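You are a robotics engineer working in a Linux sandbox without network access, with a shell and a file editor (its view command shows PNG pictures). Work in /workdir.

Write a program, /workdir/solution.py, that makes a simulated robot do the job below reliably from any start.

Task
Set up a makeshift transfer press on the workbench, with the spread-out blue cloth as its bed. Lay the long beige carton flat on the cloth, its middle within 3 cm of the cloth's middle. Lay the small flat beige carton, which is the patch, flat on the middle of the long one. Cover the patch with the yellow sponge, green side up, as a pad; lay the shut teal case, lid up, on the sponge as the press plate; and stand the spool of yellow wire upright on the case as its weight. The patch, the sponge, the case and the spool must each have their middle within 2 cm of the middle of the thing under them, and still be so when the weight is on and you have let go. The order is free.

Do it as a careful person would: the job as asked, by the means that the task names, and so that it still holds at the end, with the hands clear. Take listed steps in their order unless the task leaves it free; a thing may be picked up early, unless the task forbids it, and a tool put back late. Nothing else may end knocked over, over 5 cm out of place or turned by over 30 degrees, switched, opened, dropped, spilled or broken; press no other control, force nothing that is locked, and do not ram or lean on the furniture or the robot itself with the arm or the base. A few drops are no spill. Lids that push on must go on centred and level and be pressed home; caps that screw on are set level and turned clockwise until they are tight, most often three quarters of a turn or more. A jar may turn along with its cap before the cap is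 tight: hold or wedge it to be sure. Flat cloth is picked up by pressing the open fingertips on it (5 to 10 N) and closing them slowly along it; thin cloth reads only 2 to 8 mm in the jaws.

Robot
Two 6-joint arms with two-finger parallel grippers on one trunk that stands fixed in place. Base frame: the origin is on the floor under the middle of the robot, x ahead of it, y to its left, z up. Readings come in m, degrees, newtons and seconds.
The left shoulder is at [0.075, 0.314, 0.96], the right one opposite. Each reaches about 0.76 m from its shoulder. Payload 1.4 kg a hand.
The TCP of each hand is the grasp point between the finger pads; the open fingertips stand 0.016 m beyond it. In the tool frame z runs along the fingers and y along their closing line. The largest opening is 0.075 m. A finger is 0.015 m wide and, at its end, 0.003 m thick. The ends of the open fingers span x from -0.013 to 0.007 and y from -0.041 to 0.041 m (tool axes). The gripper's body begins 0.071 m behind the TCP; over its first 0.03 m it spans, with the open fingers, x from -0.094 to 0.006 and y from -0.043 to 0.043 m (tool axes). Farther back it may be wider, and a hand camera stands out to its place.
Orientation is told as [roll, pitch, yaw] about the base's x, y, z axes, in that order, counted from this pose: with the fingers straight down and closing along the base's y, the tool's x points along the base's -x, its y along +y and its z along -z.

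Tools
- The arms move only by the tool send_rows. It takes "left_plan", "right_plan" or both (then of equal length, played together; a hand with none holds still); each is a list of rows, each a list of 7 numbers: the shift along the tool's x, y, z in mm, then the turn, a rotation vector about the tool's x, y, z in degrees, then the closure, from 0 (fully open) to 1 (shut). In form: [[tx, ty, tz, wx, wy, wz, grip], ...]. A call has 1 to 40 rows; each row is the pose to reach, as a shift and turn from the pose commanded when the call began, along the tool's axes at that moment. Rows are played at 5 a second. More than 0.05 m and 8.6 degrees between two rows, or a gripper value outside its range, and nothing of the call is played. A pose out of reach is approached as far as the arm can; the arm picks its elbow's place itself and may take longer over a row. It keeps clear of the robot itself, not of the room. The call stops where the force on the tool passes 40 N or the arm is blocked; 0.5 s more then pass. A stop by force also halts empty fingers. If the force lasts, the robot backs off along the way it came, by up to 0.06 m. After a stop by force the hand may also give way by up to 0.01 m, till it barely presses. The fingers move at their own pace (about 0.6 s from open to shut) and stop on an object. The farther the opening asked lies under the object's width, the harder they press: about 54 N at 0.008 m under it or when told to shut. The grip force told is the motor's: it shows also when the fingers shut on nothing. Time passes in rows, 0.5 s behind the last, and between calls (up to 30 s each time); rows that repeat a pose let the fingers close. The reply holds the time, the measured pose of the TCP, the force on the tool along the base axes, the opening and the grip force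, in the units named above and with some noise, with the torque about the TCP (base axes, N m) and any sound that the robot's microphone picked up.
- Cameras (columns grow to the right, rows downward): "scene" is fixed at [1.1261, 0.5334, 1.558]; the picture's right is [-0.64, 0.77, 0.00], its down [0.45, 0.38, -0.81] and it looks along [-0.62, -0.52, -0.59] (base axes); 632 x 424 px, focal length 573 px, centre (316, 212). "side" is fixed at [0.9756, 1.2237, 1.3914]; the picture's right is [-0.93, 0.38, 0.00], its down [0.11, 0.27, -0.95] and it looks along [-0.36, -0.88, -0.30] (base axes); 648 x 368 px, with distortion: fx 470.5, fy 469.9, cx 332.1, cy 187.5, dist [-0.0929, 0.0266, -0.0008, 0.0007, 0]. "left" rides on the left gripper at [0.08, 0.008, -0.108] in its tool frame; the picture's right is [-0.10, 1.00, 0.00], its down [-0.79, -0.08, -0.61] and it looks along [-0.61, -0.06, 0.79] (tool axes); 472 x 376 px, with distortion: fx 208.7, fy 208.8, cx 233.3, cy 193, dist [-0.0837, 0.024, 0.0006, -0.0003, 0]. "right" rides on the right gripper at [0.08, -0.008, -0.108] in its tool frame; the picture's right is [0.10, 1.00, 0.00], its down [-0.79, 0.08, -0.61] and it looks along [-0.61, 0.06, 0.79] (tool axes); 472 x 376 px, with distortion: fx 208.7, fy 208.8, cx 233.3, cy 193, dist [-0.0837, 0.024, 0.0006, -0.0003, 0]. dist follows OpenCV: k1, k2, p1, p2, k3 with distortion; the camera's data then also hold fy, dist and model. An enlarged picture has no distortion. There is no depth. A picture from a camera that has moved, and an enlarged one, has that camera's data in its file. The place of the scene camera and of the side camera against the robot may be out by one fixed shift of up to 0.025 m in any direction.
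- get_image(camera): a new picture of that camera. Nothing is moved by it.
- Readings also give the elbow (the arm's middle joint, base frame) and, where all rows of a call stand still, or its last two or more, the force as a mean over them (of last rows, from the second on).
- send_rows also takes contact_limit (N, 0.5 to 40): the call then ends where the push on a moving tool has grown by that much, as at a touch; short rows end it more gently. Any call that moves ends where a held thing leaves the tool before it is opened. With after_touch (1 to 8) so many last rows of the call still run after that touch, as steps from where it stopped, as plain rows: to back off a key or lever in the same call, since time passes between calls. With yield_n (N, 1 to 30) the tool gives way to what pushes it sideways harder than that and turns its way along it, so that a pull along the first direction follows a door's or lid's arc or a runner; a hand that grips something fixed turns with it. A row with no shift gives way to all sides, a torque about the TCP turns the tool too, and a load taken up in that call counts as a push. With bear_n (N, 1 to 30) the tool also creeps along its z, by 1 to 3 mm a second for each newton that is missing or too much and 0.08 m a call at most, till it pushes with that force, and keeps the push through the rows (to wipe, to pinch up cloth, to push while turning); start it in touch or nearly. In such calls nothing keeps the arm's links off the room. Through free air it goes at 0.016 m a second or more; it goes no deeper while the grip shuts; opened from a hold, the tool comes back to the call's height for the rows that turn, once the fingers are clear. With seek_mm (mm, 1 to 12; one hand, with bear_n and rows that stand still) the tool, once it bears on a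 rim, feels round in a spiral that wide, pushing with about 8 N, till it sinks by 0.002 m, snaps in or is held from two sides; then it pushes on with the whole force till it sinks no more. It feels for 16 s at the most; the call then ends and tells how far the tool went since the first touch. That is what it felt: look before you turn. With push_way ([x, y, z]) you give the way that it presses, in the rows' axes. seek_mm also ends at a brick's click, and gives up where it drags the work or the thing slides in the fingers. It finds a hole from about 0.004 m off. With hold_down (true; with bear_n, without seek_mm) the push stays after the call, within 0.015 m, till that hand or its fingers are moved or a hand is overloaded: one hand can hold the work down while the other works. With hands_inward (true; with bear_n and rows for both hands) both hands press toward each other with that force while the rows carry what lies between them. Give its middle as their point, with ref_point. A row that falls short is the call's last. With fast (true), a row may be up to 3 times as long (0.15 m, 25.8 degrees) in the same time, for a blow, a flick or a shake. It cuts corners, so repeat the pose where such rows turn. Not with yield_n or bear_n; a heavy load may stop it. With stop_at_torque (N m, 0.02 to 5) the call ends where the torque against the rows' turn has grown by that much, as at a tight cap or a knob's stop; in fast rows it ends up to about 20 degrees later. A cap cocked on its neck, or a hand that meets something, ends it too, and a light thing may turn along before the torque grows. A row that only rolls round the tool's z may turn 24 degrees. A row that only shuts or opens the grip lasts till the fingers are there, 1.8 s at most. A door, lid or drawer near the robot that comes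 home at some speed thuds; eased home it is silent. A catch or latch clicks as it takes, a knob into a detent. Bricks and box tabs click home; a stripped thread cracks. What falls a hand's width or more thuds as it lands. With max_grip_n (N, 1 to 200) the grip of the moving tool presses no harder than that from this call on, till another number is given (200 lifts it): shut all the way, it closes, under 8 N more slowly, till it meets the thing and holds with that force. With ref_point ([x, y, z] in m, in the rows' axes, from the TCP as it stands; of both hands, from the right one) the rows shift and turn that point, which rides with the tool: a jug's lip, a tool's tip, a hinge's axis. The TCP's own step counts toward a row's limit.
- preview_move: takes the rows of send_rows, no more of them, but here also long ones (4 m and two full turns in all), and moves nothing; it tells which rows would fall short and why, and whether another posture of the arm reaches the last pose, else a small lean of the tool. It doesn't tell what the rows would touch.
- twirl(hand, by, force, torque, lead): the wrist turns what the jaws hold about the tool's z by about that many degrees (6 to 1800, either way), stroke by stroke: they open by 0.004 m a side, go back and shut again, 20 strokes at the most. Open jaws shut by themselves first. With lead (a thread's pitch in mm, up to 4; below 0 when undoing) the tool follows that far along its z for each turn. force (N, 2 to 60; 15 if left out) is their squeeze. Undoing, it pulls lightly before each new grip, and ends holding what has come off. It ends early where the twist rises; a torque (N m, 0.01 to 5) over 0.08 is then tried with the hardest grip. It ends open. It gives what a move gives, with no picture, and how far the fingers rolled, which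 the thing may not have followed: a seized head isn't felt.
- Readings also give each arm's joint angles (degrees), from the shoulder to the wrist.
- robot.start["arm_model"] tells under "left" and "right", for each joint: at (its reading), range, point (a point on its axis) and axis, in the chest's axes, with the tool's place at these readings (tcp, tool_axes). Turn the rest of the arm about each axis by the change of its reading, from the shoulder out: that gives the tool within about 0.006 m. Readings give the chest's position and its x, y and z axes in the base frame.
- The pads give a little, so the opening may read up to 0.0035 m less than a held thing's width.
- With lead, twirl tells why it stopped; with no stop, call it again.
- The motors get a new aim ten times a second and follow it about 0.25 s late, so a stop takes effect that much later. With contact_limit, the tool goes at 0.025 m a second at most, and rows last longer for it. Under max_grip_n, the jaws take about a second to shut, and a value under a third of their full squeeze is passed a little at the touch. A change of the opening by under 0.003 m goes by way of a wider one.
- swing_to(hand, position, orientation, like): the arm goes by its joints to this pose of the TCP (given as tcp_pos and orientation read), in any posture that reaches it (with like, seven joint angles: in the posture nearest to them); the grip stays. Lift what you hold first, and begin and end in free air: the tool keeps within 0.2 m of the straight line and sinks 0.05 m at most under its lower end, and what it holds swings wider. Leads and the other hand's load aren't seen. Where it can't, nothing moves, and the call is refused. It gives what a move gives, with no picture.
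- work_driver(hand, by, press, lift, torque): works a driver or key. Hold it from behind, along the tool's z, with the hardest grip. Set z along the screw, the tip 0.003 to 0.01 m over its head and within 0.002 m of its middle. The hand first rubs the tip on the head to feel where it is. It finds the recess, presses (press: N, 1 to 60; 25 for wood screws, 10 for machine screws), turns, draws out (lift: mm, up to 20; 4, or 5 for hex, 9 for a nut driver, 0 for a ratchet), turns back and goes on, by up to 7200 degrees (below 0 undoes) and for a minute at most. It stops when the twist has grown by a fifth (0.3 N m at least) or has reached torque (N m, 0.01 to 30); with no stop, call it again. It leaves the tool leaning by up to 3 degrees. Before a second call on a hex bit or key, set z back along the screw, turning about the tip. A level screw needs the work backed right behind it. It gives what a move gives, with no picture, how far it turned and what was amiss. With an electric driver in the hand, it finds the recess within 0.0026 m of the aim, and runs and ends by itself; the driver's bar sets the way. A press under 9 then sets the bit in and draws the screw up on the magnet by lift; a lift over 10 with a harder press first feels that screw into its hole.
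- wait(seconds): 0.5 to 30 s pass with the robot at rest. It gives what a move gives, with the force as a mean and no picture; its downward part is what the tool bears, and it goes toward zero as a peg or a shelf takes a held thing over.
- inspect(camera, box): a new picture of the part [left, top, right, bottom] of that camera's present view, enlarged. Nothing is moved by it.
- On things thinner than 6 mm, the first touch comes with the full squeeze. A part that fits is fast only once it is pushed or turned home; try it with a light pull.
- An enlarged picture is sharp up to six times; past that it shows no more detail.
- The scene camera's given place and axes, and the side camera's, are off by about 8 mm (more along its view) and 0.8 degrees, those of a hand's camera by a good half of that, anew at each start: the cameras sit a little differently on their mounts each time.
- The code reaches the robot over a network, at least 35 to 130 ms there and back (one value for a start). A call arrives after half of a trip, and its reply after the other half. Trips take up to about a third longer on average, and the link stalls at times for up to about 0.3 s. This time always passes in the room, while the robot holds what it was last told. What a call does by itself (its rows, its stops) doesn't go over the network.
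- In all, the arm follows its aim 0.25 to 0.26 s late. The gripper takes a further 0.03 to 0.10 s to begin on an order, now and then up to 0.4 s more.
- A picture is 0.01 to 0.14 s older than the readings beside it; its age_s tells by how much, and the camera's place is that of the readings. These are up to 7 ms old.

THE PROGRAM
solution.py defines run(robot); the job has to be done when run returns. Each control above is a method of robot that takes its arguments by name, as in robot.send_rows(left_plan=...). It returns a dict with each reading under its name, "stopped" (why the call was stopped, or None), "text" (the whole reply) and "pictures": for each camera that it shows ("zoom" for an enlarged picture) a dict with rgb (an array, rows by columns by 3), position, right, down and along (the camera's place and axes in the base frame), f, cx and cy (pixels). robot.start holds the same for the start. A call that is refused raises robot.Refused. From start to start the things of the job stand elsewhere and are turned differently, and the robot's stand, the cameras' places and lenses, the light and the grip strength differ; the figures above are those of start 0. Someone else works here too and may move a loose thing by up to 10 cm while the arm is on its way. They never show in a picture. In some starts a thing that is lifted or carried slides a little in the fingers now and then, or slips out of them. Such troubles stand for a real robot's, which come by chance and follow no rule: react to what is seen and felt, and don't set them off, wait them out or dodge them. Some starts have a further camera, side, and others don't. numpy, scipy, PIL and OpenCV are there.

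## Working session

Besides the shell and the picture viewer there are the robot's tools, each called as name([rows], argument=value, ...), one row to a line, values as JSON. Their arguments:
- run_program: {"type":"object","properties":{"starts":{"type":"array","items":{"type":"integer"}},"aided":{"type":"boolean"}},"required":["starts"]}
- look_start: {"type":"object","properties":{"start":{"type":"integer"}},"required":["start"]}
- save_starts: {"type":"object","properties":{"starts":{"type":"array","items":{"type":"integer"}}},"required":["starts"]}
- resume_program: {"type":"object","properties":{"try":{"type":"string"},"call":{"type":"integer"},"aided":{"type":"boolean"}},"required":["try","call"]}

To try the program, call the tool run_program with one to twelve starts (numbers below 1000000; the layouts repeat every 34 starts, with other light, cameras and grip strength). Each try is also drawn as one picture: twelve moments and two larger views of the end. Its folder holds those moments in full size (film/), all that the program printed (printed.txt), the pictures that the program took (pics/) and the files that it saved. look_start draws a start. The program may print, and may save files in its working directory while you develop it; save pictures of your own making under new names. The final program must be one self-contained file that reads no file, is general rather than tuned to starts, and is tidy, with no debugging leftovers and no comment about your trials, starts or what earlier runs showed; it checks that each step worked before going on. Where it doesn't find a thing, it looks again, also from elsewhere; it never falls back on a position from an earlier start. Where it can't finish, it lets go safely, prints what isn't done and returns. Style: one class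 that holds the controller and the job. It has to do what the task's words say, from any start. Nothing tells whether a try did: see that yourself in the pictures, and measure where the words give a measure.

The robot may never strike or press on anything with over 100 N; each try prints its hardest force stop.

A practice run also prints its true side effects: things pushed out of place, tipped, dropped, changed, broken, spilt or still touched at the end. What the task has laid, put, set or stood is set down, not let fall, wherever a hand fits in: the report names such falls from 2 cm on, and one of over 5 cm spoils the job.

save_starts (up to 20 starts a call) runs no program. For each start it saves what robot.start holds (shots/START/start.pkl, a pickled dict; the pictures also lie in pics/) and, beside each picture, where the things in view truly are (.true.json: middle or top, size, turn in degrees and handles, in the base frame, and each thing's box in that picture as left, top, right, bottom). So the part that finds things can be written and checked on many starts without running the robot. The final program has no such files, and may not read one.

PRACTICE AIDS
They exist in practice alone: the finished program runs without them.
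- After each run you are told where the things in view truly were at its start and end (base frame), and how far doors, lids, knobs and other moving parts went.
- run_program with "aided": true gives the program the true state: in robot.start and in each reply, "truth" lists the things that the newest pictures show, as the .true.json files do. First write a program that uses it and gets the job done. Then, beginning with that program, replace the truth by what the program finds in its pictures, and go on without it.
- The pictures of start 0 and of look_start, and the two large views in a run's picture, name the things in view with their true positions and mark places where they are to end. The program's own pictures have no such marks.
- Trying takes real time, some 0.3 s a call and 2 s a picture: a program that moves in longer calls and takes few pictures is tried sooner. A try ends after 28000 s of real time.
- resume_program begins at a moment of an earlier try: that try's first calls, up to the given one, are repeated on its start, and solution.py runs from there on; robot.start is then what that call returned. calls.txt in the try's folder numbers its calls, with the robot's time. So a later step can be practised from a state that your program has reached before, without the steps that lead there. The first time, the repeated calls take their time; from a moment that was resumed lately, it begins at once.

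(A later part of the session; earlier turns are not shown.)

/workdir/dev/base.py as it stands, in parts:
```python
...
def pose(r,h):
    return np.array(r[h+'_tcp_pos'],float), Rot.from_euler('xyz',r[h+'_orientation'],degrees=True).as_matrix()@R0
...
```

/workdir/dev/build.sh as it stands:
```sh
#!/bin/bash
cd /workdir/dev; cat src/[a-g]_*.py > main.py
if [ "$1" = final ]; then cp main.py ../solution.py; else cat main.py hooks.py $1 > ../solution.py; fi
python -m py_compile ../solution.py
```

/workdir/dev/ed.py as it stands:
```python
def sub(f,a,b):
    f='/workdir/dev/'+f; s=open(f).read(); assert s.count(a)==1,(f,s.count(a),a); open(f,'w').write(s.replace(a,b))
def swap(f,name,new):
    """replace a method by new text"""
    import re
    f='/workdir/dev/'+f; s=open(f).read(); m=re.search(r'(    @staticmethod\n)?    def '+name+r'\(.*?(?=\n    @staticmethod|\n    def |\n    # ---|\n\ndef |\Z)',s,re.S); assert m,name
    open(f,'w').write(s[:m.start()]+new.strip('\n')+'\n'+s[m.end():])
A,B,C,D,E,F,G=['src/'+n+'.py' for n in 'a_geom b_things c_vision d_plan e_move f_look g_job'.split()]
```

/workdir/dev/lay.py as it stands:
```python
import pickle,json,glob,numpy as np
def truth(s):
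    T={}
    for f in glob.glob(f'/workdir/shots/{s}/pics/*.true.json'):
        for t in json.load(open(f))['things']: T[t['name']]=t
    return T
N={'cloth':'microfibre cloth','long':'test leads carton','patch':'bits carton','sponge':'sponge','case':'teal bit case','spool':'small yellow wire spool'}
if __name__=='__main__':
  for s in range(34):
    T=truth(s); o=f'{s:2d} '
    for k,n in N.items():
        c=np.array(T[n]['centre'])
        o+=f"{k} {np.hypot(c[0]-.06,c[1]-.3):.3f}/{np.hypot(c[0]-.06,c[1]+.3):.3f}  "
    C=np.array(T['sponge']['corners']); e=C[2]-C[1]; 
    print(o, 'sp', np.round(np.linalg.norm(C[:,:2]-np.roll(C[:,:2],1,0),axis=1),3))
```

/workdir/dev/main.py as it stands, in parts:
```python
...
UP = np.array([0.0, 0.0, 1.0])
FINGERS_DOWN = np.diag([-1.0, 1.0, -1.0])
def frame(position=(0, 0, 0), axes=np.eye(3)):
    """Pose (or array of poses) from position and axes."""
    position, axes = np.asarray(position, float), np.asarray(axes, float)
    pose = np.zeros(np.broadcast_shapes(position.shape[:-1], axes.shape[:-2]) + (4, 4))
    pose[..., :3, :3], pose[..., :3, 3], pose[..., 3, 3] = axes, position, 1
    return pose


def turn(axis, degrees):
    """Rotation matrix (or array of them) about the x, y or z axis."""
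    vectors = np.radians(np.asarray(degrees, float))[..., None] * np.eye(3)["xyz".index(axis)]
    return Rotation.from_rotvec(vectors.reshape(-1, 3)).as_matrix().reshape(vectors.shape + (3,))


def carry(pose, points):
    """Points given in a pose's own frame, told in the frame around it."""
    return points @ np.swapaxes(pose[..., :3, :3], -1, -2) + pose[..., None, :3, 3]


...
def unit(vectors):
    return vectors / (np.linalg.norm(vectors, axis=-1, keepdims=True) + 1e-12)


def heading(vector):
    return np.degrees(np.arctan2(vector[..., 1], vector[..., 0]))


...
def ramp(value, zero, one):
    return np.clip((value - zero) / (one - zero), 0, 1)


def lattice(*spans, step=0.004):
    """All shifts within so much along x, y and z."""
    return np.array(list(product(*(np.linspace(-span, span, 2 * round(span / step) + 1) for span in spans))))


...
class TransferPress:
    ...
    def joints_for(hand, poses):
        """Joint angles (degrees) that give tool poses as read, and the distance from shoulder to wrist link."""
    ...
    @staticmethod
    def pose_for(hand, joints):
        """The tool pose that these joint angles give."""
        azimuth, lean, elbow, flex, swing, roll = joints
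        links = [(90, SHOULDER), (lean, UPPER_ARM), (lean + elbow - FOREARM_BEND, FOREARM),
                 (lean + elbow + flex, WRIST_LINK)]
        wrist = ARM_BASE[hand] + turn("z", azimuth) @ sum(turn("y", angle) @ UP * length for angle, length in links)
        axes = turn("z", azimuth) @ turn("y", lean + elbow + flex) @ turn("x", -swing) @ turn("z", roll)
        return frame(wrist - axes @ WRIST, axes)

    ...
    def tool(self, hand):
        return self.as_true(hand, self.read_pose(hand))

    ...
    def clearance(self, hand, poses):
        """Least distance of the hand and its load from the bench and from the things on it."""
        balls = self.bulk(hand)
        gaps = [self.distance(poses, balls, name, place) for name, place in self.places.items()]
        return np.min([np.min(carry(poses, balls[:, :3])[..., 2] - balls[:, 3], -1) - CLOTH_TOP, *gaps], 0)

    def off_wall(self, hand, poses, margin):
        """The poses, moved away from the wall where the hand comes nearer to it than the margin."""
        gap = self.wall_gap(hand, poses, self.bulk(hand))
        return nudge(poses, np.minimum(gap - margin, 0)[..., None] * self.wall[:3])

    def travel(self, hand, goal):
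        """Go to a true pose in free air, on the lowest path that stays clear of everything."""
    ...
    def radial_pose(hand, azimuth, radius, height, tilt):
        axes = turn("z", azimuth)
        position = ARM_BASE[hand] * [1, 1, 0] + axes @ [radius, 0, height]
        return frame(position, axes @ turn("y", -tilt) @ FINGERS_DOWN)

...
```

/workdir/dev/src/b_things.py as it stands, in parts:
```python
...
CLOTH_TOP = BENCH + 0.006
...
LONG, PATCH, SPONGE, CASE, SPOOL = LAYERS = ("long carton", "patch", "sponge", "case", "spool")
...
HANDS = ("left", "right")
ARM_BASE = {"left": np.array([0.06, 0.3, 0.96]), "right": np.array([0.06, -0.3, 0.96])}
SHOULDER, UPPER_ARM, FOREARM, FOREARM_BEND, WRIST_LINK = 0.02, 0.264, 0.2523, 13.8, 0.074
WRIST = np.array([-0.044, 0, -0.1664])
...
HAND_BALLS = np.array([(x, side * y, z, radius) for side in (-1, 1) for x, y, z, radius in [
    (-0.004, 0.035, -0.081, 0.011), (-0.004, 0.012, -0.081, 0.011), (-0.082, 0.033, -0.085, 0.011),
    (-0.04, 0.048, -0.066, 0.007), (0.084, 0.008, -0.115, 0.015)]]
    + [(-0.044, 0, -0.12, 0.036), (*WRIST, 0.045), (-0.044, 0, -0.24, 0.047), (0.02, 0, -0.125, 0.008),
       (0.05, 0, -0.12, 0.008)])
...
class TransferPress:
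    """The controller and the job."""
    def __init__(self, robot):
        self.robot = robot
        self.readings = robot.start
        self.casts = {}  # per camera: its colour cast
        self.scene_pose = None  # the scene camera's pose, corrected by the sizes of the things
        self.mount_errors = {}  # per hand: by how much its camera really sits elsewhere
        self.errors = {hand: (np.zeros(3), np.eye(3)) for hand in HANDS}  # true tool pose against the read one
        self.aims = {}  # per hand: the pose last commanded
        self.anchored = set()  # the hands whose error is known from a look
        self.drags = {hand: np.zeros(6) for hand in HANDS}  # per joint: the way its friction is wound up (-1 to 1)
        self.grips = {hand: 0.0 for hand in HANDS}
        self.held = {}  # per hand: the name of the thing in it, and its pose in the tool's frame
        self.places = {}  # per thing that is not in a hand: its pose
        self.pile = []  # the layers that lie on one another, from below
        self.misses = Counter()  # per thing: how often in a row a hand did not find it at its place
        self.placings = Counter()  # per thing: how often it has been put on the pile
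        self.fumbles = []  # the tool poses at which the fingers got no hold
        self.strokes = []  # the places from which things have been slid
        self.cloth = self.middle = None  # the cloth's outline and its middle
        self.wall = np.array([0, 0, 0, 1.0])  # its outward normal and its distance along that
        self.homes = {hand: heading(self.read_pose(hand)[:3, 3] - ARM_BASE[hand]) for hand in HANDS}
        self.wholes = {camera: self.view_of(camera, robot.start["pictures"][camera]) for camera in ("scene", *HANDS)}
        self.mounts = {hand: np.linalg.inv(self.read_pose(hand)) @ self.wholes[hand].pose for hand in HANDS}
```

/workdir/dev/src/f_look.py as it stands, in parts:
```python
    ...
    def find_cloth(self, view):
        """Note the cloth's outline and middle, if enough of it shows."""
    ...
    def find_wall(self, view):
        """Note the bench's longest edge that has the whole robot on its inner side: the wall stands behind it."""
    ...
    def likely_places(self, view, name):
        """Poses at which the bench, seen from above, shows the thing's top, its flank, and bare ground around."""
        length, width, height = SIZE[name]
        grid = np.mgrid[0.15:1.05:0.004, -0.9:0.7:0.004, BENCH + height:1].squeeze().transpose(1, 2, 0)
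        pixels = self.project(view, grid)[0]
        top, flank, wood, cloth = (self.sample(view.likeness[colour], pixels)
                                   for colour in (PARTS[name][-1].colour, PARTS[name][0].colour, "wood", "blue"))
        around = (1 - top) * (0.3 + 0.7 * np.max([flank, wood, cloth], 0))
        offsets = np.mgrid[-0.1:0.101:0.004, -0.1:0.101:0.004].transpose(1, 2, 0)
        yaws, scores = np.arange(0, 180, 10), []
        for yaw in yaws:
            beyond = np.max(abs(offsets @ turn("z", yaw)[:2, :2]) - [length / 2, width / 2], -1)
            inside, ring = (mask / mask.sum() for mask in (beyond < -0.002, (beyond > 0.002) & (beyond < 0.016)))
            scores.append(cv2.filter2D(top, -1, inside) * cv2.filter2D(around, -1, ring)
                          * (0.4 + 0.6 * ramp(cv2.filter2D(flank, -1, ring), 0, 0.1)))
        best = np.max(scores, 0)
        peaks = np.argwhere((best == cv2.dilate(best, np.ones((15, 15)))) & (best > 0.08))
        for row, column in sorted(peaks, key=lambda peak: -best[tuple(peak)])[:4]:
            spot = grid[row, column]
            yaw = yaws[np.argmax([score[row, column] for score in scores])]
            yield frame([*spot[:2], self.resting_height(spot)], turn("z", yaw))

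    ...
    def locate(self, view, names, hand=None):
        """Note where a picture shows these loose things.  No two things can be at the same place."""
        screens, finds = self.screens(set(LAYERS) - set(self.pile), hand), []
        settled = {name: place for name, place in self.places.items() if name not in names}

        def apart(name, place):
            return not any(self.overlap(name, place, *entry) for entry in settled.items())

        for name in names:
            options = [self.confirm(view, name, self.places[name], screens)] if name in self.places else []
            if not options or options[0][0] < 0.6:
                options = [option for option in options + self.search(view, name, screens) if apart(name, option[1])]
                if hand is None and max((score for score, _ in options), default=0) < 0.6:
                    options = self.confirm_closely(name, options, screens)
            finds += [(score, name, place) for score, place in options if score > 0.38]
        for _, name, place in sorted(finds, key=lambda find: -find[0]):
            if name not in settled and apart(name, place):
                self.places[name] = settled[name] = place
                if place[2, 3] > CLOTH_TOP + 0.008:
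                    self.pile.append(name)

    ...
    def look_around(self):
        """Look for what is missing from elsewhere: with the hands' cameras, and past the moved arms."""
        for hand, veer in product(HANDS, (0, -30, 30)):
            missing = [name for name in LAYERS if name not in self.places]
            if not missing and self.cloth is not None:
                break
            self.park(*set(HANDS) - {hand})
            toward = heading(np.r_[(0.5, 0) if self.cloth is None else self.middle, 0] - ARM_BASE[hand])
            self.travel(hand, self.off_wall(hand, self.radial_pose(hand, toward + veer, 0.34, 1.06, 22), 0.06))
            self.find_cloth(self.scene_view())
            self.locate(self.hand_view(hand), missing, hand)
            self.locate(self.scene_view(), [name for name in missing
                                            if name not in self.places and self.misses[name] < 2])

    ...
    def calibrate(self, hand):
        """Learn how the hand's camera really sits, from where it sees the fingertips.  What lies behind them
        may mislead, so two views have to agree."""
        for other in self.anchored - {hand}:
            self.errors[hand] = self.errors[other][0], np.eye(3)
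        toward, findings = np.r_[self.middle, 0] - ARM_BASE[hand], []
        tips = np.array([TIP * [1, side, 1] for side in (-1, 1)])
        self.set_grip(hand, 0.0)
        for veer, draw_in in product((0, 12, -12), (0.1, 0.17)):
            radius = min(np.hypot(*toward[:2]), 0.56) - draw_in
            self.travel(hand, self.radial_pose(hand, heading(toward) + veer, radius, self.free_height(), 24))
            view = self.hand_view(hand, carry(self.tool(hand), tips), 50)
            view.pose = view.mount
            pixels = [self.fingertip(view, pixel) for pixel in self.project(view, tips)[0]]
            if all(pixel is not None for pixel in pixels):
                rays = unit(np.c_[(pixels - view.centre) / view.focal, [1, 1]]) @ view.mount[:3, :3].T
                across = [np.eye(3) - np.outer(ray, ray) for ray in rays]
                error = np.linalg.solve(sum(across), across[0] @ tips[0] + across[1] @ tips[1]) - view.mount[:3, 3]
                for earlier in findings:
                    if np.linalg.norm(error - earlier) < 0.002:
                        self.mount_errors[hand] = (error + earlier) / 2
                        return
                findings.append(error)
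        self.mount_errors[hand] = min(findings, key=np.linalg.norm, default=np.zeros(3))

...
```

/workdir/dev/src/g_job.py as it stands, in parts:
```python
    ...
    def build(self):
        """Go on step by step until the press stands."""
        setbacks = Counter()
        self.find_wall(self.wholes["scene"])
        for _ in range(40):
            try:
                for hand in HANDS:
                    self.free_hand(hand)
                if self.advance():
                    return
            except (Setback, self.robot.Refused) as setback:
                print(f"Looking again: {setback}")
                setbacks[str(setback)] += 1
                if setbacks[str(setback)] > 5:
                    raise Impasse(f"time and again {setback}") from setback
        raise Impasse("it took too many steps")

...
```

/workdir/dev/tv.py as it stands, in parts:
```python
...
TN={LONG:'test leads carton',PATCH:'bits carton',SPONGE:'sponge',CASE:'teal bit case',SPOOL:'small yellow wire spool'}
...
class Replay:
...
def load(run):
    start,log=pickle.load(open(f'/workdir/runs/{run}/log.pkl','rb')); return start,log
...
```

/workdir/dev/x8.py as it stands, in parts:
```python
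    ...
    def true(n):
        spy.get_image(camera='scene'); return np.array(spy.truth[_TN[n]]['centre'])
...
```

View /workdir/dev/v.png

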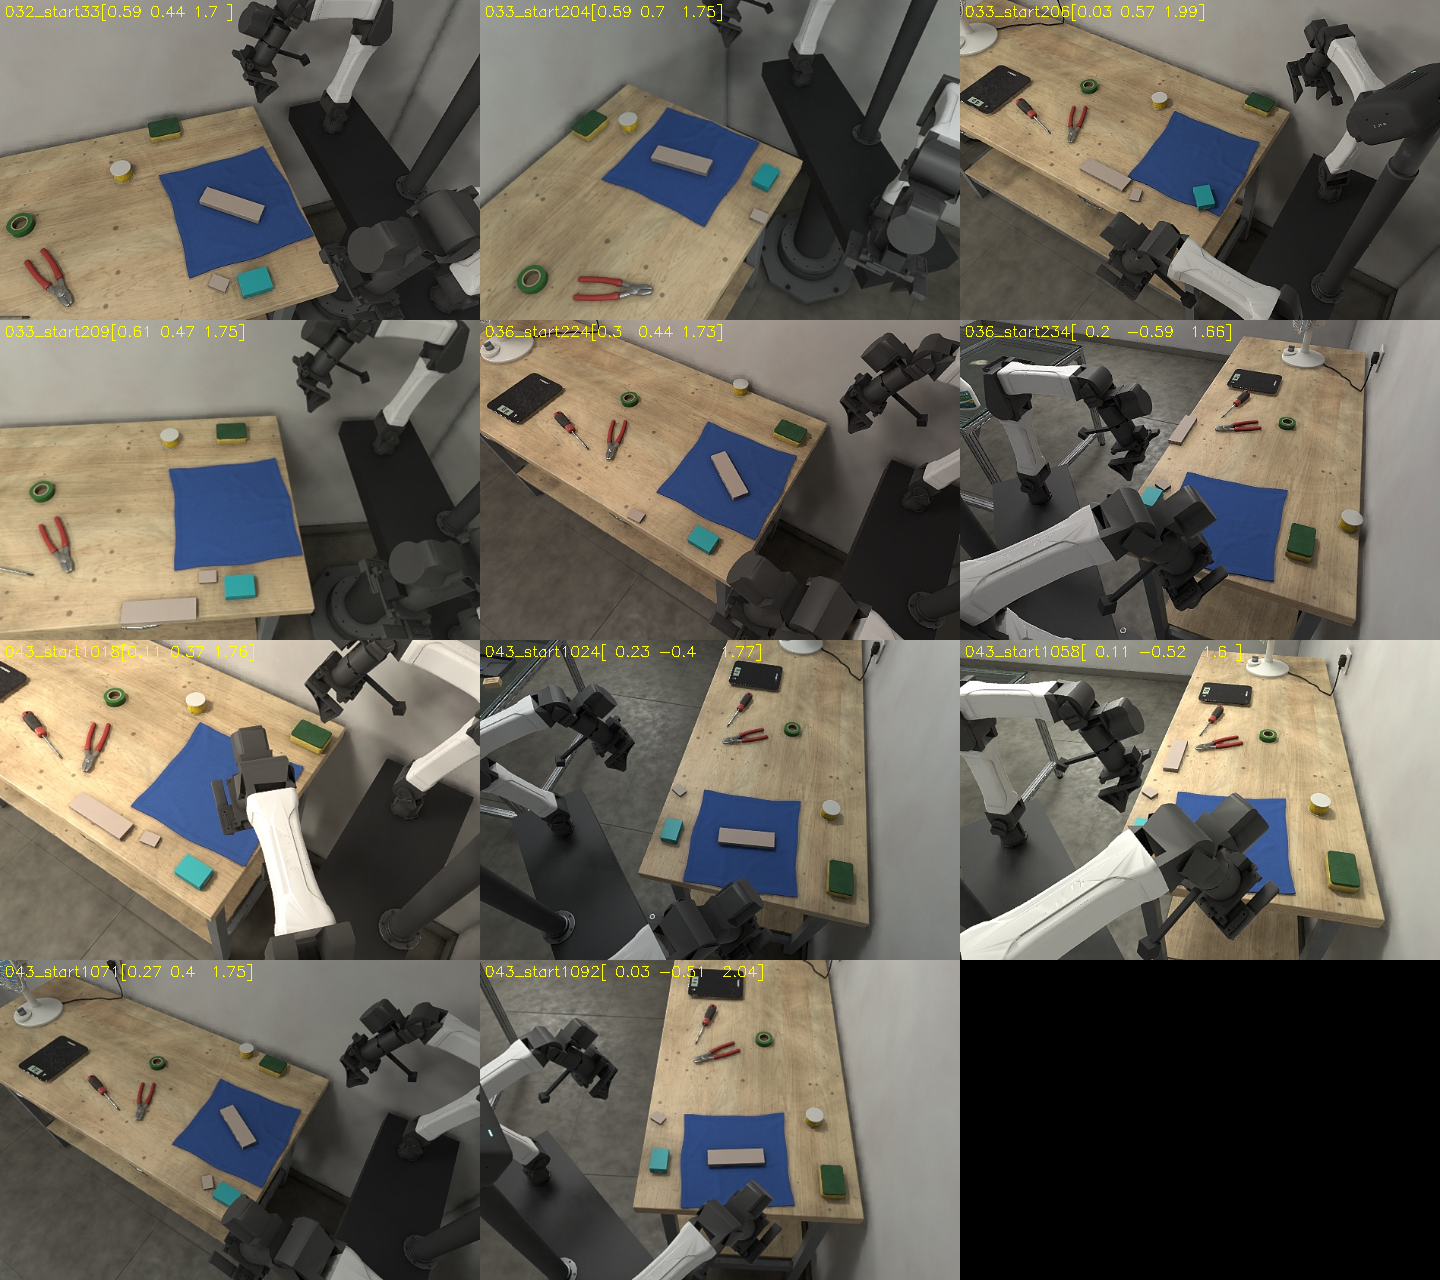

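```bash
cd /workdir/dev; cat > t25.py <<'E'
from tv import *
import json
P=TransferPress
def skeleton(hand,pose):
    az,lean,elbow,flex=P.joints_for(hand,pose)[0][:4]
    links=[(90,SHOULDER),(lean,UPPER_ARM),(lean+elbow-FOREARM_BEND,FOREARM),(lean+elbow+flex,WRIST_LINK)]
    J=ARM_BASE[hand]+np.cumsum([turn('z',az)@turn('y',a)@UP*l for a,l in links],0); J=np.vstack([J,pose[:3,3]])
    return J
def hiding(hand,pose,eye,T):
    J=skeleton(hand,pose); B=np.linspace(J[:-1],J[1:],7).reshape(-1,3)
    return np.linalg.norm(np.cross((B-eye)[:,None],unit(T-eye)),axis=2).min(0)
forms=[(.25,1.08,28),(.25,1.03,28),(.22,1.03,15),(.28,1.03,45),(.32,1.03,60),(.36,1.05,75),(.2,1.06,28)]
if __name__=='__main__':
  for f in forms:
    T=P.radial_pose('left',0,*f); j,s=P.joints_for('left',T); print(f,j.round(0),round(s,3),(skeleton('left',T)-ARM_BASE['left']*[1,1,0])[:,[0,2]].round(2).tolist(),'lowest',(carry(T,HAND_BALLS[:,:3])[:,2]-HAND_BALLS[:,3]).min().round(3))
  for s in list(range(40))+list(range(1000,1100)):
    st=pickle.load(open(f'/workdir/shots/{s}/start.pkl','rb')); eye=np.array(st['pictures']['scene']['position'])
    tr={t['name']:t for t in json.load(open(glob.glob(f'/workdir/shots/{s}/**/*scene.true.json',recursive=True)[0]))}
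    if 'microfibre cloth' not in tr: continue
    T=np.array([tr['microfibre cloth']['centre']]+[tr[n]['centre'] for n in TN.values() if n in tr])
    for h in HANDS:
        home=heading(np.array(st[h+'_tcp_pos'])-ARM_BASE[h]); d=hiding(h,P.radial_pose(h,.8*home,*forms[0]),eye,T)
        if d[0]<.12 or d[1:].min()<.075:
            print(s,s%34,h,f'home {home:.0f}',eye.round(2),'start',(1000*hiding(h,frame(st[h+'_tcp_pos'],FINGERS_DOWN),eye,T)[0]).round())
            for v in (0,-30,30):
                print('     ',v,' | '.join('%3d %3d'%(1000*(d:=hiding(h,P.radial_pose(h,.8*home+v,*f),eye,T))[0],1000*d[1:].min()) for f in forms))
E
python t25.py
```

```text
(0.25, 1.08, 28) [  0. -17.  97.  72.   0.   0.] 0.386 [[0.02, 0.96], [-0.06, 1.21], [0.18, 1.31], [0.21, 1.25], [0.25, 1.08]] lowest 1.127
(0.25, 1.03, 28) [  0. -20. 111.  61.   0.   0.] 0.341 [[0.02, 0.96], [-0.07, 1.21], [0.18, 1.26], [0.21, 1.2], [0.25, 1.03]] lowest 1.077
(0.22, 1.03, 15) [  0. -14. 105.  74.   0.   0.] 0.362 [[0.02, 0.96], [-0.05, 1.22], [0.2, 1.27], [0.22, 1.2], [0.22, 1.03]] lowest 1.097
(0.28, 1.03, 45) [  0. -29. 124.  40.   0.   0.] 0.297 [[0.02, 0.96], [-0.11, 1.19], [0.14, 1.23], [0.19, 1.18], [0.28, 1.03]] lowest 1.037
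(0.32, 1.03, 60) [  0. -32. 135.  17.   0.   0.] 0.255 [[0.02, 0.96], [-0.12, 1.18], [0.13, 1.19], [0.2, 1.15], [0.32, 1.03]] lowest 1.0
(0.36, 1.05, 75) [  0. -30. 141.  -7.   0.   0.] 0.228 [[0.02, 0.96], [-0.11, 1.19], [0.14, 1.15], [0.21, 1.14], [0.36, 1.05]] lowest 0.984
(0.2, 1.06, 28) [  0. -28. 109.  72.   0.   0.] 0.349 [[0.02, 0.96], [-0.11, 1.19], [0.13, 1.29], [0.16, 1.23], [0.2, 1.06]] lowest 1.107Traceback (most recent call last):
  File "/workdir/dev/t25.py", line 18, in <module>
    tr={t['name']:t for t in json.load(open(glob.glob(f'/workdir/shots/{s}/**/*scene.true.json',recursive=True)[0]))}
        ~^^^^^^^^
TypeError: string indices must be integers, not 'str'
```

```bash
cd /workdir/dev; grep -n "true.json" ts.py | head -2; python -c "
import json,glob;d=json.load(open(glob.glob('/workdir/shots/4/**/*scene.true.json',recursive=True)[0]));print(list(d)[:5])"; sed -i "s/for t in json.load(open(\(.*\)))}/for t in json.load(open(\1))['things']}/" t25.py; python t25.py | tail -n +8
```

```text
['time_s', 'things']
38 4 right home -0 [ 0.24 -0.54  1.67] start 80.0
      0 116  61 | 135  86 | 118  67 | 157 124 | 147 144 | 123 151 | 170 110
      -30 151 124 | 174 153 | 156 147 | 208 177 | 222 202 | 227 217 | 195 149
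      30 169  53 | 177  65 | 171  55 | 164  86 | 133  81 | 103  64 | 204 102
1018 32 left home 0 [0.11 0.37 1.76] start 164.0
      0 145  44 | 172  62 | 161  51 | 201  84 | 224  91 | 229  89 | 174  83
      -30  95  57 | 122  61 |  96  58 | 153  52 | 139  46 | 103  49 | 148  84
      30 224 131 | 248 147 | 245 144 | 261 156 | 284 173 | 300 184 | 227 135
1058 4 right home 0 [ 0.11 -0.52  1.6 ] start 62.0
      0  44  33 |  67  56 |  43  52 |  96  76 | 107 107 |  98 128 |  97  40
      -30  68  85 | 100 113 |  88 112 | 135 130 | 164 158 | 177 174 | 108  86
      30 120   5 | 124  10 | 121   4 | 130  39 | 104  55 |  79  55 | 143  38
1092 4 right home -1 [ 0.03 -0.51  2.04] start 135.0
      0 115 148 | 140 170 | 118 168 | 171 187 | 177 206 | 163 162 | 165 159
      -30 183 205 | 208 230 | 201 206 | 231 245 | 254 259 | 267 234 | 204 216
      30 123  69 | 141  94 | 122  76 | 154 125 | 121 134 |  82 124 | 169 114
```

```bash
cd /workdir/dev; cat > p5.py <<'E'
from ed import *
swap(D,'pose_for','''
    @staticmethod
    def bones(hand, joints):
        """Where these joint angles put the shoulder, the elbow, the forearm's end and the wrist."""
        azimuth, lean, elbow, flex = joints[:4]
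        links = turn("y", [90, lean, lean + elbow - FOREARM_BEND, lean + elbow + flex]) @ UP
        return ARM_BASE[hand] + np.cumsum(links.T * [SHOULDER, UPPER_ARM, FOREARM, WRIST_LINK], 1).T @ turn("z", -azimuth)

    def pose_for(self, hand, joints):
        """The tool pose that these joint angles give."""
        azimuth, lean, elbow, flex, swing, roll = joints
        axes = turn("z", azimuth) @ turn("y", lean + elbow + flex) @ turn("x", -swing) @ turn("z", roll)
        return frame(self.bones(hand, joints)[-1] - axes @ WRIST, axes)
''')
swap(E,'park','''
    def hiding(self, hand, pose):
        """How much of the cloth and its surroundings the arm hides from the scene camera, in this pose."""
        joints = np.vstack([self.bones(hand, self.joints_for(hand, pose)[0]), pose[:3, 3]])
        eye, shifts = self.wholes["scene"].pose[:3, 3], lattice(0.2, 0.2, 0, step=0.1)
        rays = unit(np.r_[self.middle, CLOTH_TOP] + shifts - eye)
        gaps = np.linalg.norm(np.cross(np.linspace(joints[:-1], joints[1:], 7).reshape(-1, 1, 3) - eye, rays), axis=2)
        return ramp(gaps.min(0), 0.11, 0.06) @ np.exp(-15 * np.linalg.norm(shifts, axis=1))

    def park(self, hand):
        """Draw the arm in, out of the other's way and out of the scene camera's view of the bench."""
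        outward = 30 * np.sign(ARM_BASE[hand][1])
        rests = [self.off_wall(hand, self.radial_pose(hand, 0.8 * self.homes[hand] + veer, *form), 0.03)
                 for veer, form in product((0, outward), ((0.25, 1.08, 28), (0.29, 1.04, 50)))]
        rest = rests[np.argmin([self.hiding(hand, pose) + 0.06 * k + (self.clearance(hand, pose) < 0.05)
                                for k, pose in enumerate(rests)])]
        if np.linalg.norm(self.tool(hand)[:3, 3] - rest[:3, 3]) > 0.04:
            self.travel(hand, rest)
''')
sub(B,'''        self.cloth = self.middle = None  # the cloth's outline and its middle
''','''        self.cloth = None  # the cloth's outline
        self.middle = np.array([0.5, 0.0])  # its middle; until it is found, the middle of the arms' reach
''')
sub(F,'''np.r_[(0.5, 0) if self.cloth is None else self.middle, 0]''','''np.r_[self.middle, 0]''')
sub(G,'''        self.find_wall(self.wholes["scene"])
''','''        self.find_wall(self.wholes["scene"])
        self.find_cloth(self.wholes["scene"])
''')
sub(F,'''                if place[2, 3] > CLOTH_TOP + 0.008:
                    self.pile.append(name)''','''                bedded = name == LONG and not self.pile and np.linalg.norm(place[:2, 3] - self.middle) < 0.018
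                if bedded or place[2, 3] > CLOTH_TOP + 0.008:
                    self.pile.append(name)''')
sub(F,'0.15:1.05:0.004, -0.9:0.7:0.004','0.15:1.05:0.004, -0.9:0.9:0.004')
E
python p5.py; ./build.sh; cat > t26.py <<'E'
from tv import *
import json
from collections import Counter
C=Counter()
for s in list(range(40))+list(range(1000,1100)):
    st=pickle.load(open(f'/workdir/shots/{s}/start.pkl','rb')); p=TransferPress(Replay(st)); p.find_wall(p.wholes['scene']); p.find_cloth(p.wholes['scene'])
    tr={t['name']:t for t in json.load(open(glob.glob(f'/workdir/shots/{s}/**/*scene.true.json',recursive=True)[0]))['things']}
    e=np.linalg.norm(p.middle-tr['microfibre cloth']['centre'][:2]) if 'microfibre cloth' in tr else -1
    if p.cloth is None or e>.04: print(s,'cloth',p.cloth is not None,p.middle,e)
    for h in HANDS:
        got=[]; p.travel=lambda h,g: got.append(g); H=[]; f=TransferPress.hiding; p.hiding=lambda h,q: H.append(f(p,h,q)) or H[-1]; p.park(h); k=int(np.argmin(np.array(H)+.06*np.arange(4))); C[k]+=1
        if k or H[0]>.1: print(s,s%34,h,k,np.array(H),got[0][:3,3],p.wholes['scene'].pose[:3,3])
print(C)
j=np.array([20,10,80,30,15,40.]); print(p.joints_for('left',p.pose_for('left',j))[0])
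E
python t26.py
```

```text
11 cloth True [ 0.48 -0.03] 0.04019277499984826
22 22 left 1 [0.26 0.01 0.   0.  ] [0.35 0.3  1.04] [0.2  0.43 1.65]
33 cloth True [ 0.47 -0.03] 0.040996991429311375
38 4 right 3 [0.49 0.25 0.08 0.02] [ 0.31 -0.45  1.04] [ 0.24 -0.54  1.67]
1018 32 left 1 [0.07 0.01 0.   0.  ] [0.35 0.3  1.04] [0.11 0.37 1.76]
1024 4 right 2 [0.17 0.11 0.01 0.  ] [ 0.28 -0.43  1.08] [ 0.23 -0.4   1.77]
1034 cloth True [ 0.5  -0.03] 0.04461508873088814
1035 cloth True [ 0.56 -0.04] 0.04299613549937921
1058 cloth False [0.5 0. ] 0.07186793443532381
1058 4 right 3 [2.64 0.84 1.67 0.11] [ 0.31 -0.44  1.04] [ 0.11 -0.52  1.6 ]
1084 cloth True [ 0.55 -0.01] 0.05880132167897004
1085 cloth True [ 0.51 -0.04] 0.04350656215357208
1092 4 right 2 [0.52 0.19 0.06 0.02] [ 0.28 -0.43  1.08] [ 0.03 -0.51  2.04]
1098 cloth True [ 0.6  -0.04] 0.04145120494200165
1099 cloth True [ 0.46 -0.11] 0.04084793914328219
Counter({0: 274, 1: 2, 3: 2, 2: 2})
[20. 10. 80. 30. 15. 40.]
```

run_program(starts=[1024,1058,1073,1092,1071,1018,1039,38,220,221,94,1084], aided=true)

```text
start 1024: the program ran to its end; ended at 327 s after 195 calls; force stops 0; side effects: none; picture: runs/044_start1024/film.png
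truly, at the start (base frame, m): test leads carton middle [0.609, 0.317, 0.908], turned 135.0 degrees; microfibre cloth middle [0.526, -0.067, 0.903], its own corners [[0.762, -0.049, 0.903], [0.515, 0.16, 0.904], [0.301, -0.082, 0.903], [0.547, -0.291, 0.905]], 100% lying open; bits carton middle [0.443, 0.201, 0.906], turned -168.0 degrees; sponge middle [0.676, -0.315, 0.916]; teal bit case middle [0.349, 0.073, 0.908], turned 135.0 degrees; small yellow wire spool middle [0.806, -0.133, 0.92], turned 143.0 degrees; bit case lid middle [0.349, 0.073, 0.921], turned 135.0 degrees; right steel bench drawer middle [0.64, 0.167, 0.778], slid to 0.0 (shut 0.0, open 0.415); pliers middle [0.771, 0.295, 0.908], turned 165.0 degrees
truly, at the end (base frame, m): test leads carton middle [0.526, -0.071, 0.913], turned 52.0 degrees; microfibre cloth middle [0.526, -0.067, 0.903], its own corners [[0.762, -0.049, 0.903], [0.515, 0.16, 0.904], [0.301, -0.082, 0.903], [0.547, -0.291, 0.905]], 100% lying open; bits carton middle [0.527, -0.072, 0.927], turned 142.0 degrees; sponge middle [0.528, -0.069, 0.948]; teal bit case middle [0.532, -0.071, 0.972], turned 119.0 degrees; small yellow wire spool middle [0.527, -0.068, 1.01], turned 162.0 degrees; bit case lid middle [0.532, -0.071, 0.985], turned 119.0 degrees
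truly, parts that move: right steel bench drawer slides from 0 (shut) to 415 (open) mm: 0 at the start, 0 to 0 on the way, 0 at the end; parts scale tare button slides from 0 (shut) to 2 (open) mm: -0 at the start, -0 to -0 on the way, -0 at the end
Looking again: the spool slipped out of the fingers
The press is set up.

start 1058: the program ran to its end; ended at 307 s after 181 calls; force stops 0; side effects: none; picture: runs/044_start1058/film.png
truly, at the start (base frame, m): test leads carton middle [0.609, 0.317, 0.908], turned 135.0 degrees; microfibre cloth middle [0.526, -0.067, 0.903], its own corners [[0.762, -0.049, 0.903], [0.515, 0.16, 0.904], [0.301, -0.082, 0.903], [0.547, -0.291, 0.905]], 100% lying open; bits carton middle [0.443, 0.201, 0.906], turned -168.0 degrees; sponge middle [0.676, -0.315, 0.916]; teal bit case middle [0.349, 0.073, 0.908], turned 135.0 degrees; small yellow wire spool middle [0.806, -0.133, 0.92], turned 143.0 degrees; bit case lid middle [0.349, 0.073, 0.921], turned 135.0 degrees; right steel bench drawer middle [0.64, 0.167, 0.778], slid to 0.0 (shut 0.0, open 0.415); pliers middle [0.771, 0.295, 0.908], turned 165.0 degrees
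truly, at the end (base frame, m): test leads carton middle [0.524, -0.074, 0.913], turned 49.0 degrees; microfibre cloth middle [0.525, -0.069, 0.903], its own corners [[0.759, -0.048, 0.903], [0.516, 0.157, 0.904], [0.302, -0.082, 0.903], [0.547, -0.292, 0.905]], 100% lying open; bits carton middle [0.522, -0.074, 0.927], turned 139.0 degrees; sponge middle [0.522, -0.069, 0.949]; teal bit case middle [0.524, -0.074, 0.972], turned 117.0 degrees; small yellow wire spool middle [0.521, -0.07, 1.01], turned 150.0 degrees; bit case lid middle [0.524, -0.074, 0.985], turned 117.0 degrees
truly, parts that move: right steel bench drawer slides from 0 (shut) to 415 (open) mm: 0 at the start, 0 to 0 on the way, 0 at the end; parts scale tare button slides from 0 (shut) to 2 (open) mm: -0 at the start, -0 to -0 on the way, -0 at the end
The press is set up.

start 1073: the program ran to its end; ended at 255 s after 175 calls; force stops 0; side effects: none; picture: runs/044_start1073/film.png
truly, at the start (base frame, m): test leads carton middle [0.666, 0.141, 0.908], turned 90.0 degrees; microfibre cloth middle [0.474, -0.069, 0.903], its own corners [[0.654, -0.224, 0.903], [0.627, 0.099, 0.904], [0.305, 0.079, 0.903], [0.331, -0.243, 0.905]], 100% lying open; bits carton middle [0.405, 0.188, 0.906], turned -169.0 degrees; sponge middle [0.447, -0.352, 0.916]; teal bit case middle [0.325, 0.155, 0.908], turned 90.0 degrees; small yellow wire spool middle [0.601, -0.306, 0.92], turned 120.0 degrees; bit case lid middle [0.325, 0.155, 0.921], turned 90.0 degrees; insulating tape middle [0.855, -0.161, 0.909], turned 90.0 degrees; pliers middle [0.781, 0.014, 0.908], turned 120.0 degrees
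truly, at the end (base frame, m): test leads carton middle [0.48, -0.071, 0.913], turned 48.0 degrees; microfibre cloth middle [0.474, -0.069, 0.903], its own corners [[0.654, -0.224, 0.903], [0.627, 0.099, 0.904], [0.305, 0.079, 0.903], [0.331, -0.243, 0.905]], 100% lying open; bits carton middle [0.481, -0.071, 0.927], turned 138.0 degrees; sponge middle [0.48, -0.069, 0.949]; teal bit case middle [0.483, -0.072, 0.972], turned 48.0 degrees; small yellow wire spool middle [0.483, -0.069, 1.01], turned 144.0 degrees; bit case lid middle [0.483, -0.072, 0.985], turned 48.0 degrees
truly, parts that move: right steel bench drawer slides from 0 (shut) to 415 (open) mm: 0 at the start, 0 to 0 on the way, 0 at the end
The press is set up.

start 1092: the program ran to its end; ended at 301 s after 178 calls; force stops 0; side effects: none; picture: runs/044_start1092/film.png
truly, at the start (base frame, m): test leads carton middle [0.609, 0.317, 0.908], turned 135.0 degrees; microfibre cloth middle [0.526, -0.067, 0.903], its own corners [[0.762, -0.049, 0.903], [0.515, 0.16, 0.904], [0.301, -0.082, 0.903], [0.547, -0.291, 0.905]], 100% lying open; bits carton middle [0.443, 0.201, 0.906], turned -168.0 degrees; sponge middle [0.676, -0.315, 0.916]; teal bit case middle [0.349, 0.073, 0.908], turned 135.0 degrees; small yellow wire spool middle [0.806, -0.133, 0.92], turned 143.0 degrees; bit case lid middle [0.349, 0.073, 0.921], turned 135.0 degrees; right steel bench drawer middle [0.64, 0.167, 0.778], slid to 0.0 (shut 0.0, open 0.415); pliers middle [0.771, 0.295, 0.908], turned 165.0 degrees
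truly, at the end (base frame, m): test leads carton middle [0.526, -0.075, 0.913], turned 50.0 degrees; microfibre cloth middle [0.526, -0.067, 0.903], its own corners [[0.762, -0.049, 0.903], [0.515, 0.16, 0.904], [0.301, -0.082, 0.903], [0.547, -0.291, 0.905]], 100% lying open; bits carton middle [0.526, -0.077, 0.927], turned 140.0 degrees; sponge middle [0.53, -0.076, 0.949]; teal bit case middle [0.531, -0.078, 0.972], turned 117.0 degrees; small yellow wire spool middle [0.526, -0.076, 1.01], turned 157.0 degrees; bit case lid middle [0.531, -0.078, 0.985], turned 117.0 degrees
truly, parts that move: right steel bench drawer slides from 0 (shut) to 415 (open) mm: 0 at the start, 0 to 0 on the way, 0 at the end; parts scale tare button slides from 0 (shut) to 2 (open) mm: -0 at the start, -0 to -0 on the way, -0 at the end
The press is set up.

start 1071: the program ran to its end; ended at 271 s after 174 calls; force stops 0; side effects: none; picture: runs/044_start1071/film.png
truly, at the start (base frame, m): test leads carton middle [0.705, 0.19, 0.908], turned 90.0 degrees; microfibre cloth middle [0.574, -0.069, 0.903], its own corners [[0.754, -0.224, 0.903], [0.727, 0.099, 0.904], [0.405, 0.079, 0.903], [0.431, -0.243, 0.905]], 100% lying open; bits carton middle [0.551, 0.149, 0.906], turned -137.0 degrees; sponge middle [0.611, -0.372, 0.916]; teal bit case middle [0.478, 0.155, 0.908], turned 90.0 degrees; small yellow wire spool middle [0.737, -0.387, 0.92], turned 163.0 degrees; bit case lid middle [0.478, 0.155, 0.921], turned 90.0 degrees
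truly, at the end (base frame, m): test leads carton middle [0.578, -0.066, 0.913], turned 59.0 degrees; microfibre cloth middle [0.574, -0.069, 0.903], its own corners [[0.754, -0.224, 0.903], [0.727, 0.099, 0.904], [0.405, 0.079, 0.903], [0.431, -0.243, 0.905]], 100% lying open; bits carton middle [0.579, -0.066, 0.927], turned -125.0 degrees; sponge middle [0.58, -0.063, 0.948]; teal bit case middle [0.582, -0.063, 0.972], turned 118.0 degrees; small yellow wire spool middle [0.579, -0.062, 1.01], turned -156.0 degrees; bit case lid middle [0.582, -0.063, 0.985], turned 118.0 degrees
truly, parts that move: right steel bench drawer slides from 0 (shut) to 415 (open) mm: 0 at the start, 0 to 0 on the way, 0 at the end
The press is set up.

start 1018: the program ran to its end; ended at 308 s after 190 calls; force stops 0; side effects: none; picture: runs/044_start1018/film.png
truly, at the start (base frame, m): test leads carton middle [0.666, 0.16, 0.908], turned 90.0 degrees; microfibre cloth middle [0.474, -0.069, 0.903], its own corners [[0.654, -0.224, 0.903], [0.627, 0.099, 0.904], [0.305, 0.079, 0.903], [0.331, -0.243, 0.905]], 100% lying open; bits carton middle [0.526, 0.143, 0.906], turned -80.0 degrees; sponge middle [0.361, -0.336, 0.916]; teal bit case middle [0.389, 0.155, 0.908], turned 90.0 degrees; small yellow wire spool middle [0.694, -0.262, 0.92], turned 159.0 degrees; bit case lid middle [0.389, 0.155, 0.921], turned 90.0 degrees
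truly, at the end (base frame, m): test leads carton middle [0.465, -0.063, 0.913], turned 48.0 degrees; microfibre cloth middle [0.474, -0.069, 0.903], its own corners [[0.654, -0.223, 0.903], [0.627, 0.099, 0.904], [0.305, 0.079, 0.903], [0.331, -0.243, 0.905]], 100% lying open; bits carton middle [0.469, -0.064, 0.927], turned -132.0 degrees; sponge middle [0.47, -0.061, 0.948]; teal bit case middle [0.469, -0.066, 0.972], turned 48.0 degrees; small yellow wire spool middle [0.472, -0.062, 1.01], turned -169.0 degrees; bit case lid middle [0.469, -0.066, 0.985], turned 48.0 degrees
truly, parts that move: right steel bench drawer slides from 0 (shut) to 415 (open) mm: 0 at the start, 0 to 0 on the way, 0 at the end
Looking again: the long carton slipped out of the fingers
Looking again: the long carton slipped out of the fingers
The press is set up.

start 1039: the program ran to its end; ended at 261 s after 173 calls; force stops 0; side effects: none; picture: runs/044_start1039/film.png
truly, at the start (base frame, m): test leads carton middle [0.666, 0.141, 0.908], turned 90.0 degrees; microfibre cloth middle [0.474, -0.069, 0.903], its own corners [[0.654, -0.224, 0.903], [0.627, 0.099, 0.904], [0.305, 0.079, 0.903], [0.331, -0.243, 0.905]], 100% lying open; bits carton middle [0.405, 0.188, 0.906], turned -169.0 degrees; sponge middle [0.447, -0.352, 0.916]; teal bit case middle [0.325, 0.155, 0.908], turned 90.0 degrees; small yellow wire spool middle [0.601, -0.306, 0.92], turned 120.0 degrees; bit case lid middle [0.325, 0.155, 0.921], turned 90.0 degrees; insulating tape middle [0.855, -0.161, 0.909], turned 90.0 degrees; pliers middle [0.781, 0.014, 0.908], turned 120.0 degrees
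truly, at the end (base frame, m): test leads carton middle [0.474, -0.067, 0.913], turned 45.0 degrees; microfibre cloth middle [0.474, -0.069, 0.903], its own corners [[0.654, -0.224, 0.903], [0.627, 0.099, 0.904], [0.305, 0.079, 0.903], [0.331, -0.243, 0.905]], 100% lying open; bits carton middle [0.474, -0.068, 0.927], turned 136.0 degrees; sponge middle [0.475, -0.066, 0.949]; teal bit case middle [0.474, -0.069, 0.972], turned 47.0 degrees; small yellow wire spool middle [0.474, -0.066, 1.01], turned 156.0 degrees; bit case lid middle [0.474, -0.069, 0.985], turned 47.0 degrees
truly, parts that move: right steel bench drawer slides from 0 (shut) to 415 (open) mm: 0 at the start, 0 to 0 on the way, 0 at the end
The press is set up.

start 38: the program ran to its end; ended at 320 s after 187 calls; force stops 0; side effects: none; picture: runs/044_start38/film.png
truly, at the start (base frame, m): test leads carton middle [0.609, 0.317, 0.908], turned 135.0 degrees; microfibre cloth middle [0.526, -0.067, 0.903], its own corners [[0.762, -0.049, 0.903], [0.515, 0.16, 0.904], [0.301, -0.082, 0.903], [0.547, -0.291, 0.905]], 100% lying open; bits carton middle [0.443, 0.201, 0.906], turned -168.0 degrees; sponge middle [0.676, -0.315, 0.916]; teal bit case middle [0.349, 0.073, 0.908], turned 135.0 degrees; small yellow wire spool middle [0.806, -0.133, 0.92], turned 143.0 degrees; bit case lid middle [0.349, 0.073, 0.921], turned 135.0 degrees; right steel bench drawer middle [0.64, 0.167, 0.778], slid to 0.0 (shut 0.0, open 0.415); pliers middle [0.771, 0.295, 0.908], turned 165.0 degrees
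truly, at the end (base frame, m): test leads carton middle [0.525, -0.068, 0.913], turned 50.0 degrees; microfibre cloth middle [0.526, -0.067, 0.903], its own corners [[0.762, -0.049, 0.903], [0.515, 0.16, 0.904], [0.301, -0.082, 0.903], [0.547, -0.291, 0.905]], 100% lying open; bits carton middle [0.524, -0.069, 0.927], turned 139.0 degrees; sponge middle [0.526, -0.068, 0.948]; teal bit case middle [0.524, -0.073, 0.972], turned 118.0 degrees; small yellow wire spool middle [0.524, -0.069, 1.01], turned 153.0 degrees; bit case lid middle [0.524, -0.073, 0.985], turned 118.0 degrees
truly, parts that move: right steel bench drawer slides from 0 (shut) to 415 (open) mm: 0 at the start, 0 to 0 on the way, 0 at the end; parts scale tare button slides from 0 (shut) to 2 (open) mm: -0 at the start, -0 to -0 on the way, -0 at the end
The press is set up.

start 220: the program ran to its end; ended at 303 s after 183 calls; force stops 0; side effects: none; picture: runs/044_start220/film.png
truly, at the start (base frame, m): test leads carton middle [0.646, 0.146, 0.908], turned 90.0 degrees; microfibre cloth middle [0.474, -0.069, 0.903], its own corners [[0.654, -0.224, 0.903], [0.627, 0.099, 0.904], [0.305, 0.079, 0.903], [0.331, -0.243, 0.905]], 100% lying open; bits carton middle [0.507, 0.185, 0.906], turned 156.0 degrees; sponge middle [0.495, -0.405, 0.916]; teal bit case middle [0.39, 0.155, 0.908], turned 90.0 degrees; small yellow wire spool middle [0.467, -0.283, 0.92], turned 125.0 degrees; bit case lid middle [0.39, 0.155, 0.921], turned 90.0 degrees; right steel bench drawer middle [0.721, 0.016, 0.778], slid to 0.0 (shut 0.0, open 0.415)
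truly, at the end (base frame, m): test leads carton middle [0.472, -0.066, 0.913], turned 53.0 degrees; microfibre cloth middle [0.475, -0.069, 0.903], its own corners [[0.654, -0.224, 0.903], [0.627, 0.099, 0.904], [0.305, 0.079, 0.903], [0.331, -0.243, 0.905]], 100% lying open; bits carton middle [0.473, -0.066, 0.927], turned 142.0 degrees; sponge middle [0.475, -0.065, 0.948]; teal bit case middle [0.473, -0.064, 0.972], turned 52.0 degrees; small yellow wire spool middle [0.477, -0.062, 1.01], turned 162.0 degrees; bit case lid middle [0.473, -0.064, 0.985], turned 52.0 degrees
truly, parts that move: right steel bench drawer slides from 0 (shut) to 415 (open) mm: 0 at the start, 0 to 0 on the way, 0 at the end
Looking again: the long carton is not where it was
The press is set up.

start 221: the program ran to its end; ended at 335 s after 209 calls; force stops 0; side effects: none; picture: runs/044_start221/film.png
truly, at the start (base frame, m): test leads carton middle [0.705, 0.19, 0.908], turned 90.0 degrees; microfibre cloth middle [0.574, -0.069, 0.903], its own corners [[0.754, -0.224, 0.903], [0.727, 0.099, 0.904], [0.405, 0.079, 0.903], [0.431, -0.243, 0.905]], 100% lying open; bits carton middle [0.551, 0.149, 0.906], turned -137.0 degrees; sponge middle [0.611, -0.372, 0.916]; teal bit case middle [0.478, 0.155, 0.908], turned 90.0 degrees; small yellow wire spool middle [0.737, -0.387, 0.92], turned 163.0 degrees; bit case lid middle [0.478, 0.155, 0.921], turned 90.0 degrees
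truly, at the end (base frame, m): test leads carton middle [0.58, -0.065, 0.913], turned 59.0 degrees; microfibre cloth middle [0.574, -0.069, 0.903], its own corners [[0.754, -0.224, 0.903], [0.727, 0.099, 0.904], [0.405, 0.079, 0.903], [0.431, -0.243, 0.905]], 100% lying open; bits carton middle [0.579, -0.064, 0.927], turned -124.0 degrees; sponge middle [0.58, -0.061, 0.948]; teal bit case middle [0.586, -0.066, 0.972], turned 57.0 degrees; small yellow wire spool middle [0.58, -0.065, 1.01], turned -154.0 degrees; bit case lid middle [0.586, -0.067, 0.985], turned 57.0 degrees
truly, parts that move: right steel bench drawer slides from 0 (shut) to 415 (open) mm: 0 at the start, 0 to 0 on the way, 0 at the end
Looking again: the long carton is not where it was
Looking again: the long carton slipped out of the fingers
The press is set up.

start 94: the program ran to its end; ended at 280 s after 185 calls; force stops 0; side effects: none; picture: runs/044_start94/film.png
truly, at the start (base frame, m): test leads carton middle [0.743, 0.038, 0.908], turned 90.0 degrees; microfibre cloth middle [0.474, -0.169, 0.903], its own corners [[0.654, -0.324, 0.903], [0.627, -0.001, 0.904], [0.305, -0.021, 0.903], [0.331, -0.343, 0.905]], 100% lying open; bits carton middle [0.629, 0.037, 0.906], turned 179.0 degrees; sponge middle [0.358, -0.431, 0.916]; teal bit case middle [0.45, 0.055, 0.908], turned 90.0 degrees; small yellow wire spool middle [0.691, -0.368, 0.92], turned -149.0 degrees; bit case lid middle [0.45, 0.055, 0.921], turned 90.0 degrees
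truly, at the end (base frame, m): test leads carton middle [0.473, -0.169, 0.913], turned 41.0 degrees; microfibre cloth middle [0.474, -0.169, 0.903], its own corners [[0.654, -0.324, 0.903], [0.627, -0.001, 0.904], [0.305, -0.021, 0.903], [0.331, -0.343, 0.905]], 100% lying open; bits carton middle [0.478, -0.166, 0.927], turned 108.0 degrees; sponge middle [0.481, -0.163, 0.948]; teal bit case middle [0.48, -0.167, 0.972], turned 108.0 degrees; small yellow wire spool middle [0.481, -0.164, 1.01], turned -125.0 degrees; bit case lid middle [0.48, -0.167, 0.985], turned 108.0 degrees
truly, parts that move: right steel bench drawer slides from 0 (shut) to 415 (open) mm: 0 at the start, 0 to 0 on the way, 0 at the end
The press is set up.

start 1084: the program ran to its end; ended at 342 s after 209 calls; force stops 0; side effects: none; picture: runs/044_start1084/film.png
truly, at the start (base frame, m): test leads carton middle [0.594, 0.376, 0.908], turned 135.0 degrees; microfibre cloth middle [0.526, -0.067, 0.903], its own corners [[0.762, -0.049, 0.903], [0.515, 0.16, 0.904], [0.301, -0.082, 0.903], [0.547, -0.291, 0.905]], 100% lying open; bits carton middle [0.421, 0.134, 0.906], turned 22.0 degrees; sponge middle [0.67, -0.231, 0.916]; teal bit case middle [0.366, 0.091, 0.908], turned 135.0 degrees; small yellow wire spool middle [0.832, -0.235, 0.92], turned -100.0 degrees; bit case lid middle [0.366, 0.091, 0.921], turned 135.0 degrees
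truly, at the end (base frame, m): test leads carton middle [0.532, -0.064, 0.913], turned 51.0 degrees; microfibre cloth middle [0.526, -0.067, 0.903], its own corners [[0.762, -0.049, 0.903], [0.515, 0.16, 0.904], [0.301, -0.082, 0.903], [0.547, -0.291, 0.905]], 100% lying open; bits carton middle [0.536, -0.061, 0.927], turned 32.0 degrees; sponge middle [0.54, -0.057, 0.948]; teal bit case middle [0.544, -0.057, 0.972], turned 121.0 degrees; small yellow wire spool middle [0.545, -0.063, 1.01], turned -73.0 degrees; bit case lid middle [0.544, -0.057, 0.985], turned 121.0 degrees
truly, parts that move: right steel bench drawer slides from 0 (shut) to 415 (open) mm: 0 at the start, 0 to 0 on the way, 0 at the end; parts scale tare button slides from 0 (shut) to 2 (open) mm: -0 at the start, -0 to -0 on the way, -0 at the end
Looking again: the spool slipped out of the fingers
Not done, since the spool was not found. Not in place: spool.
```

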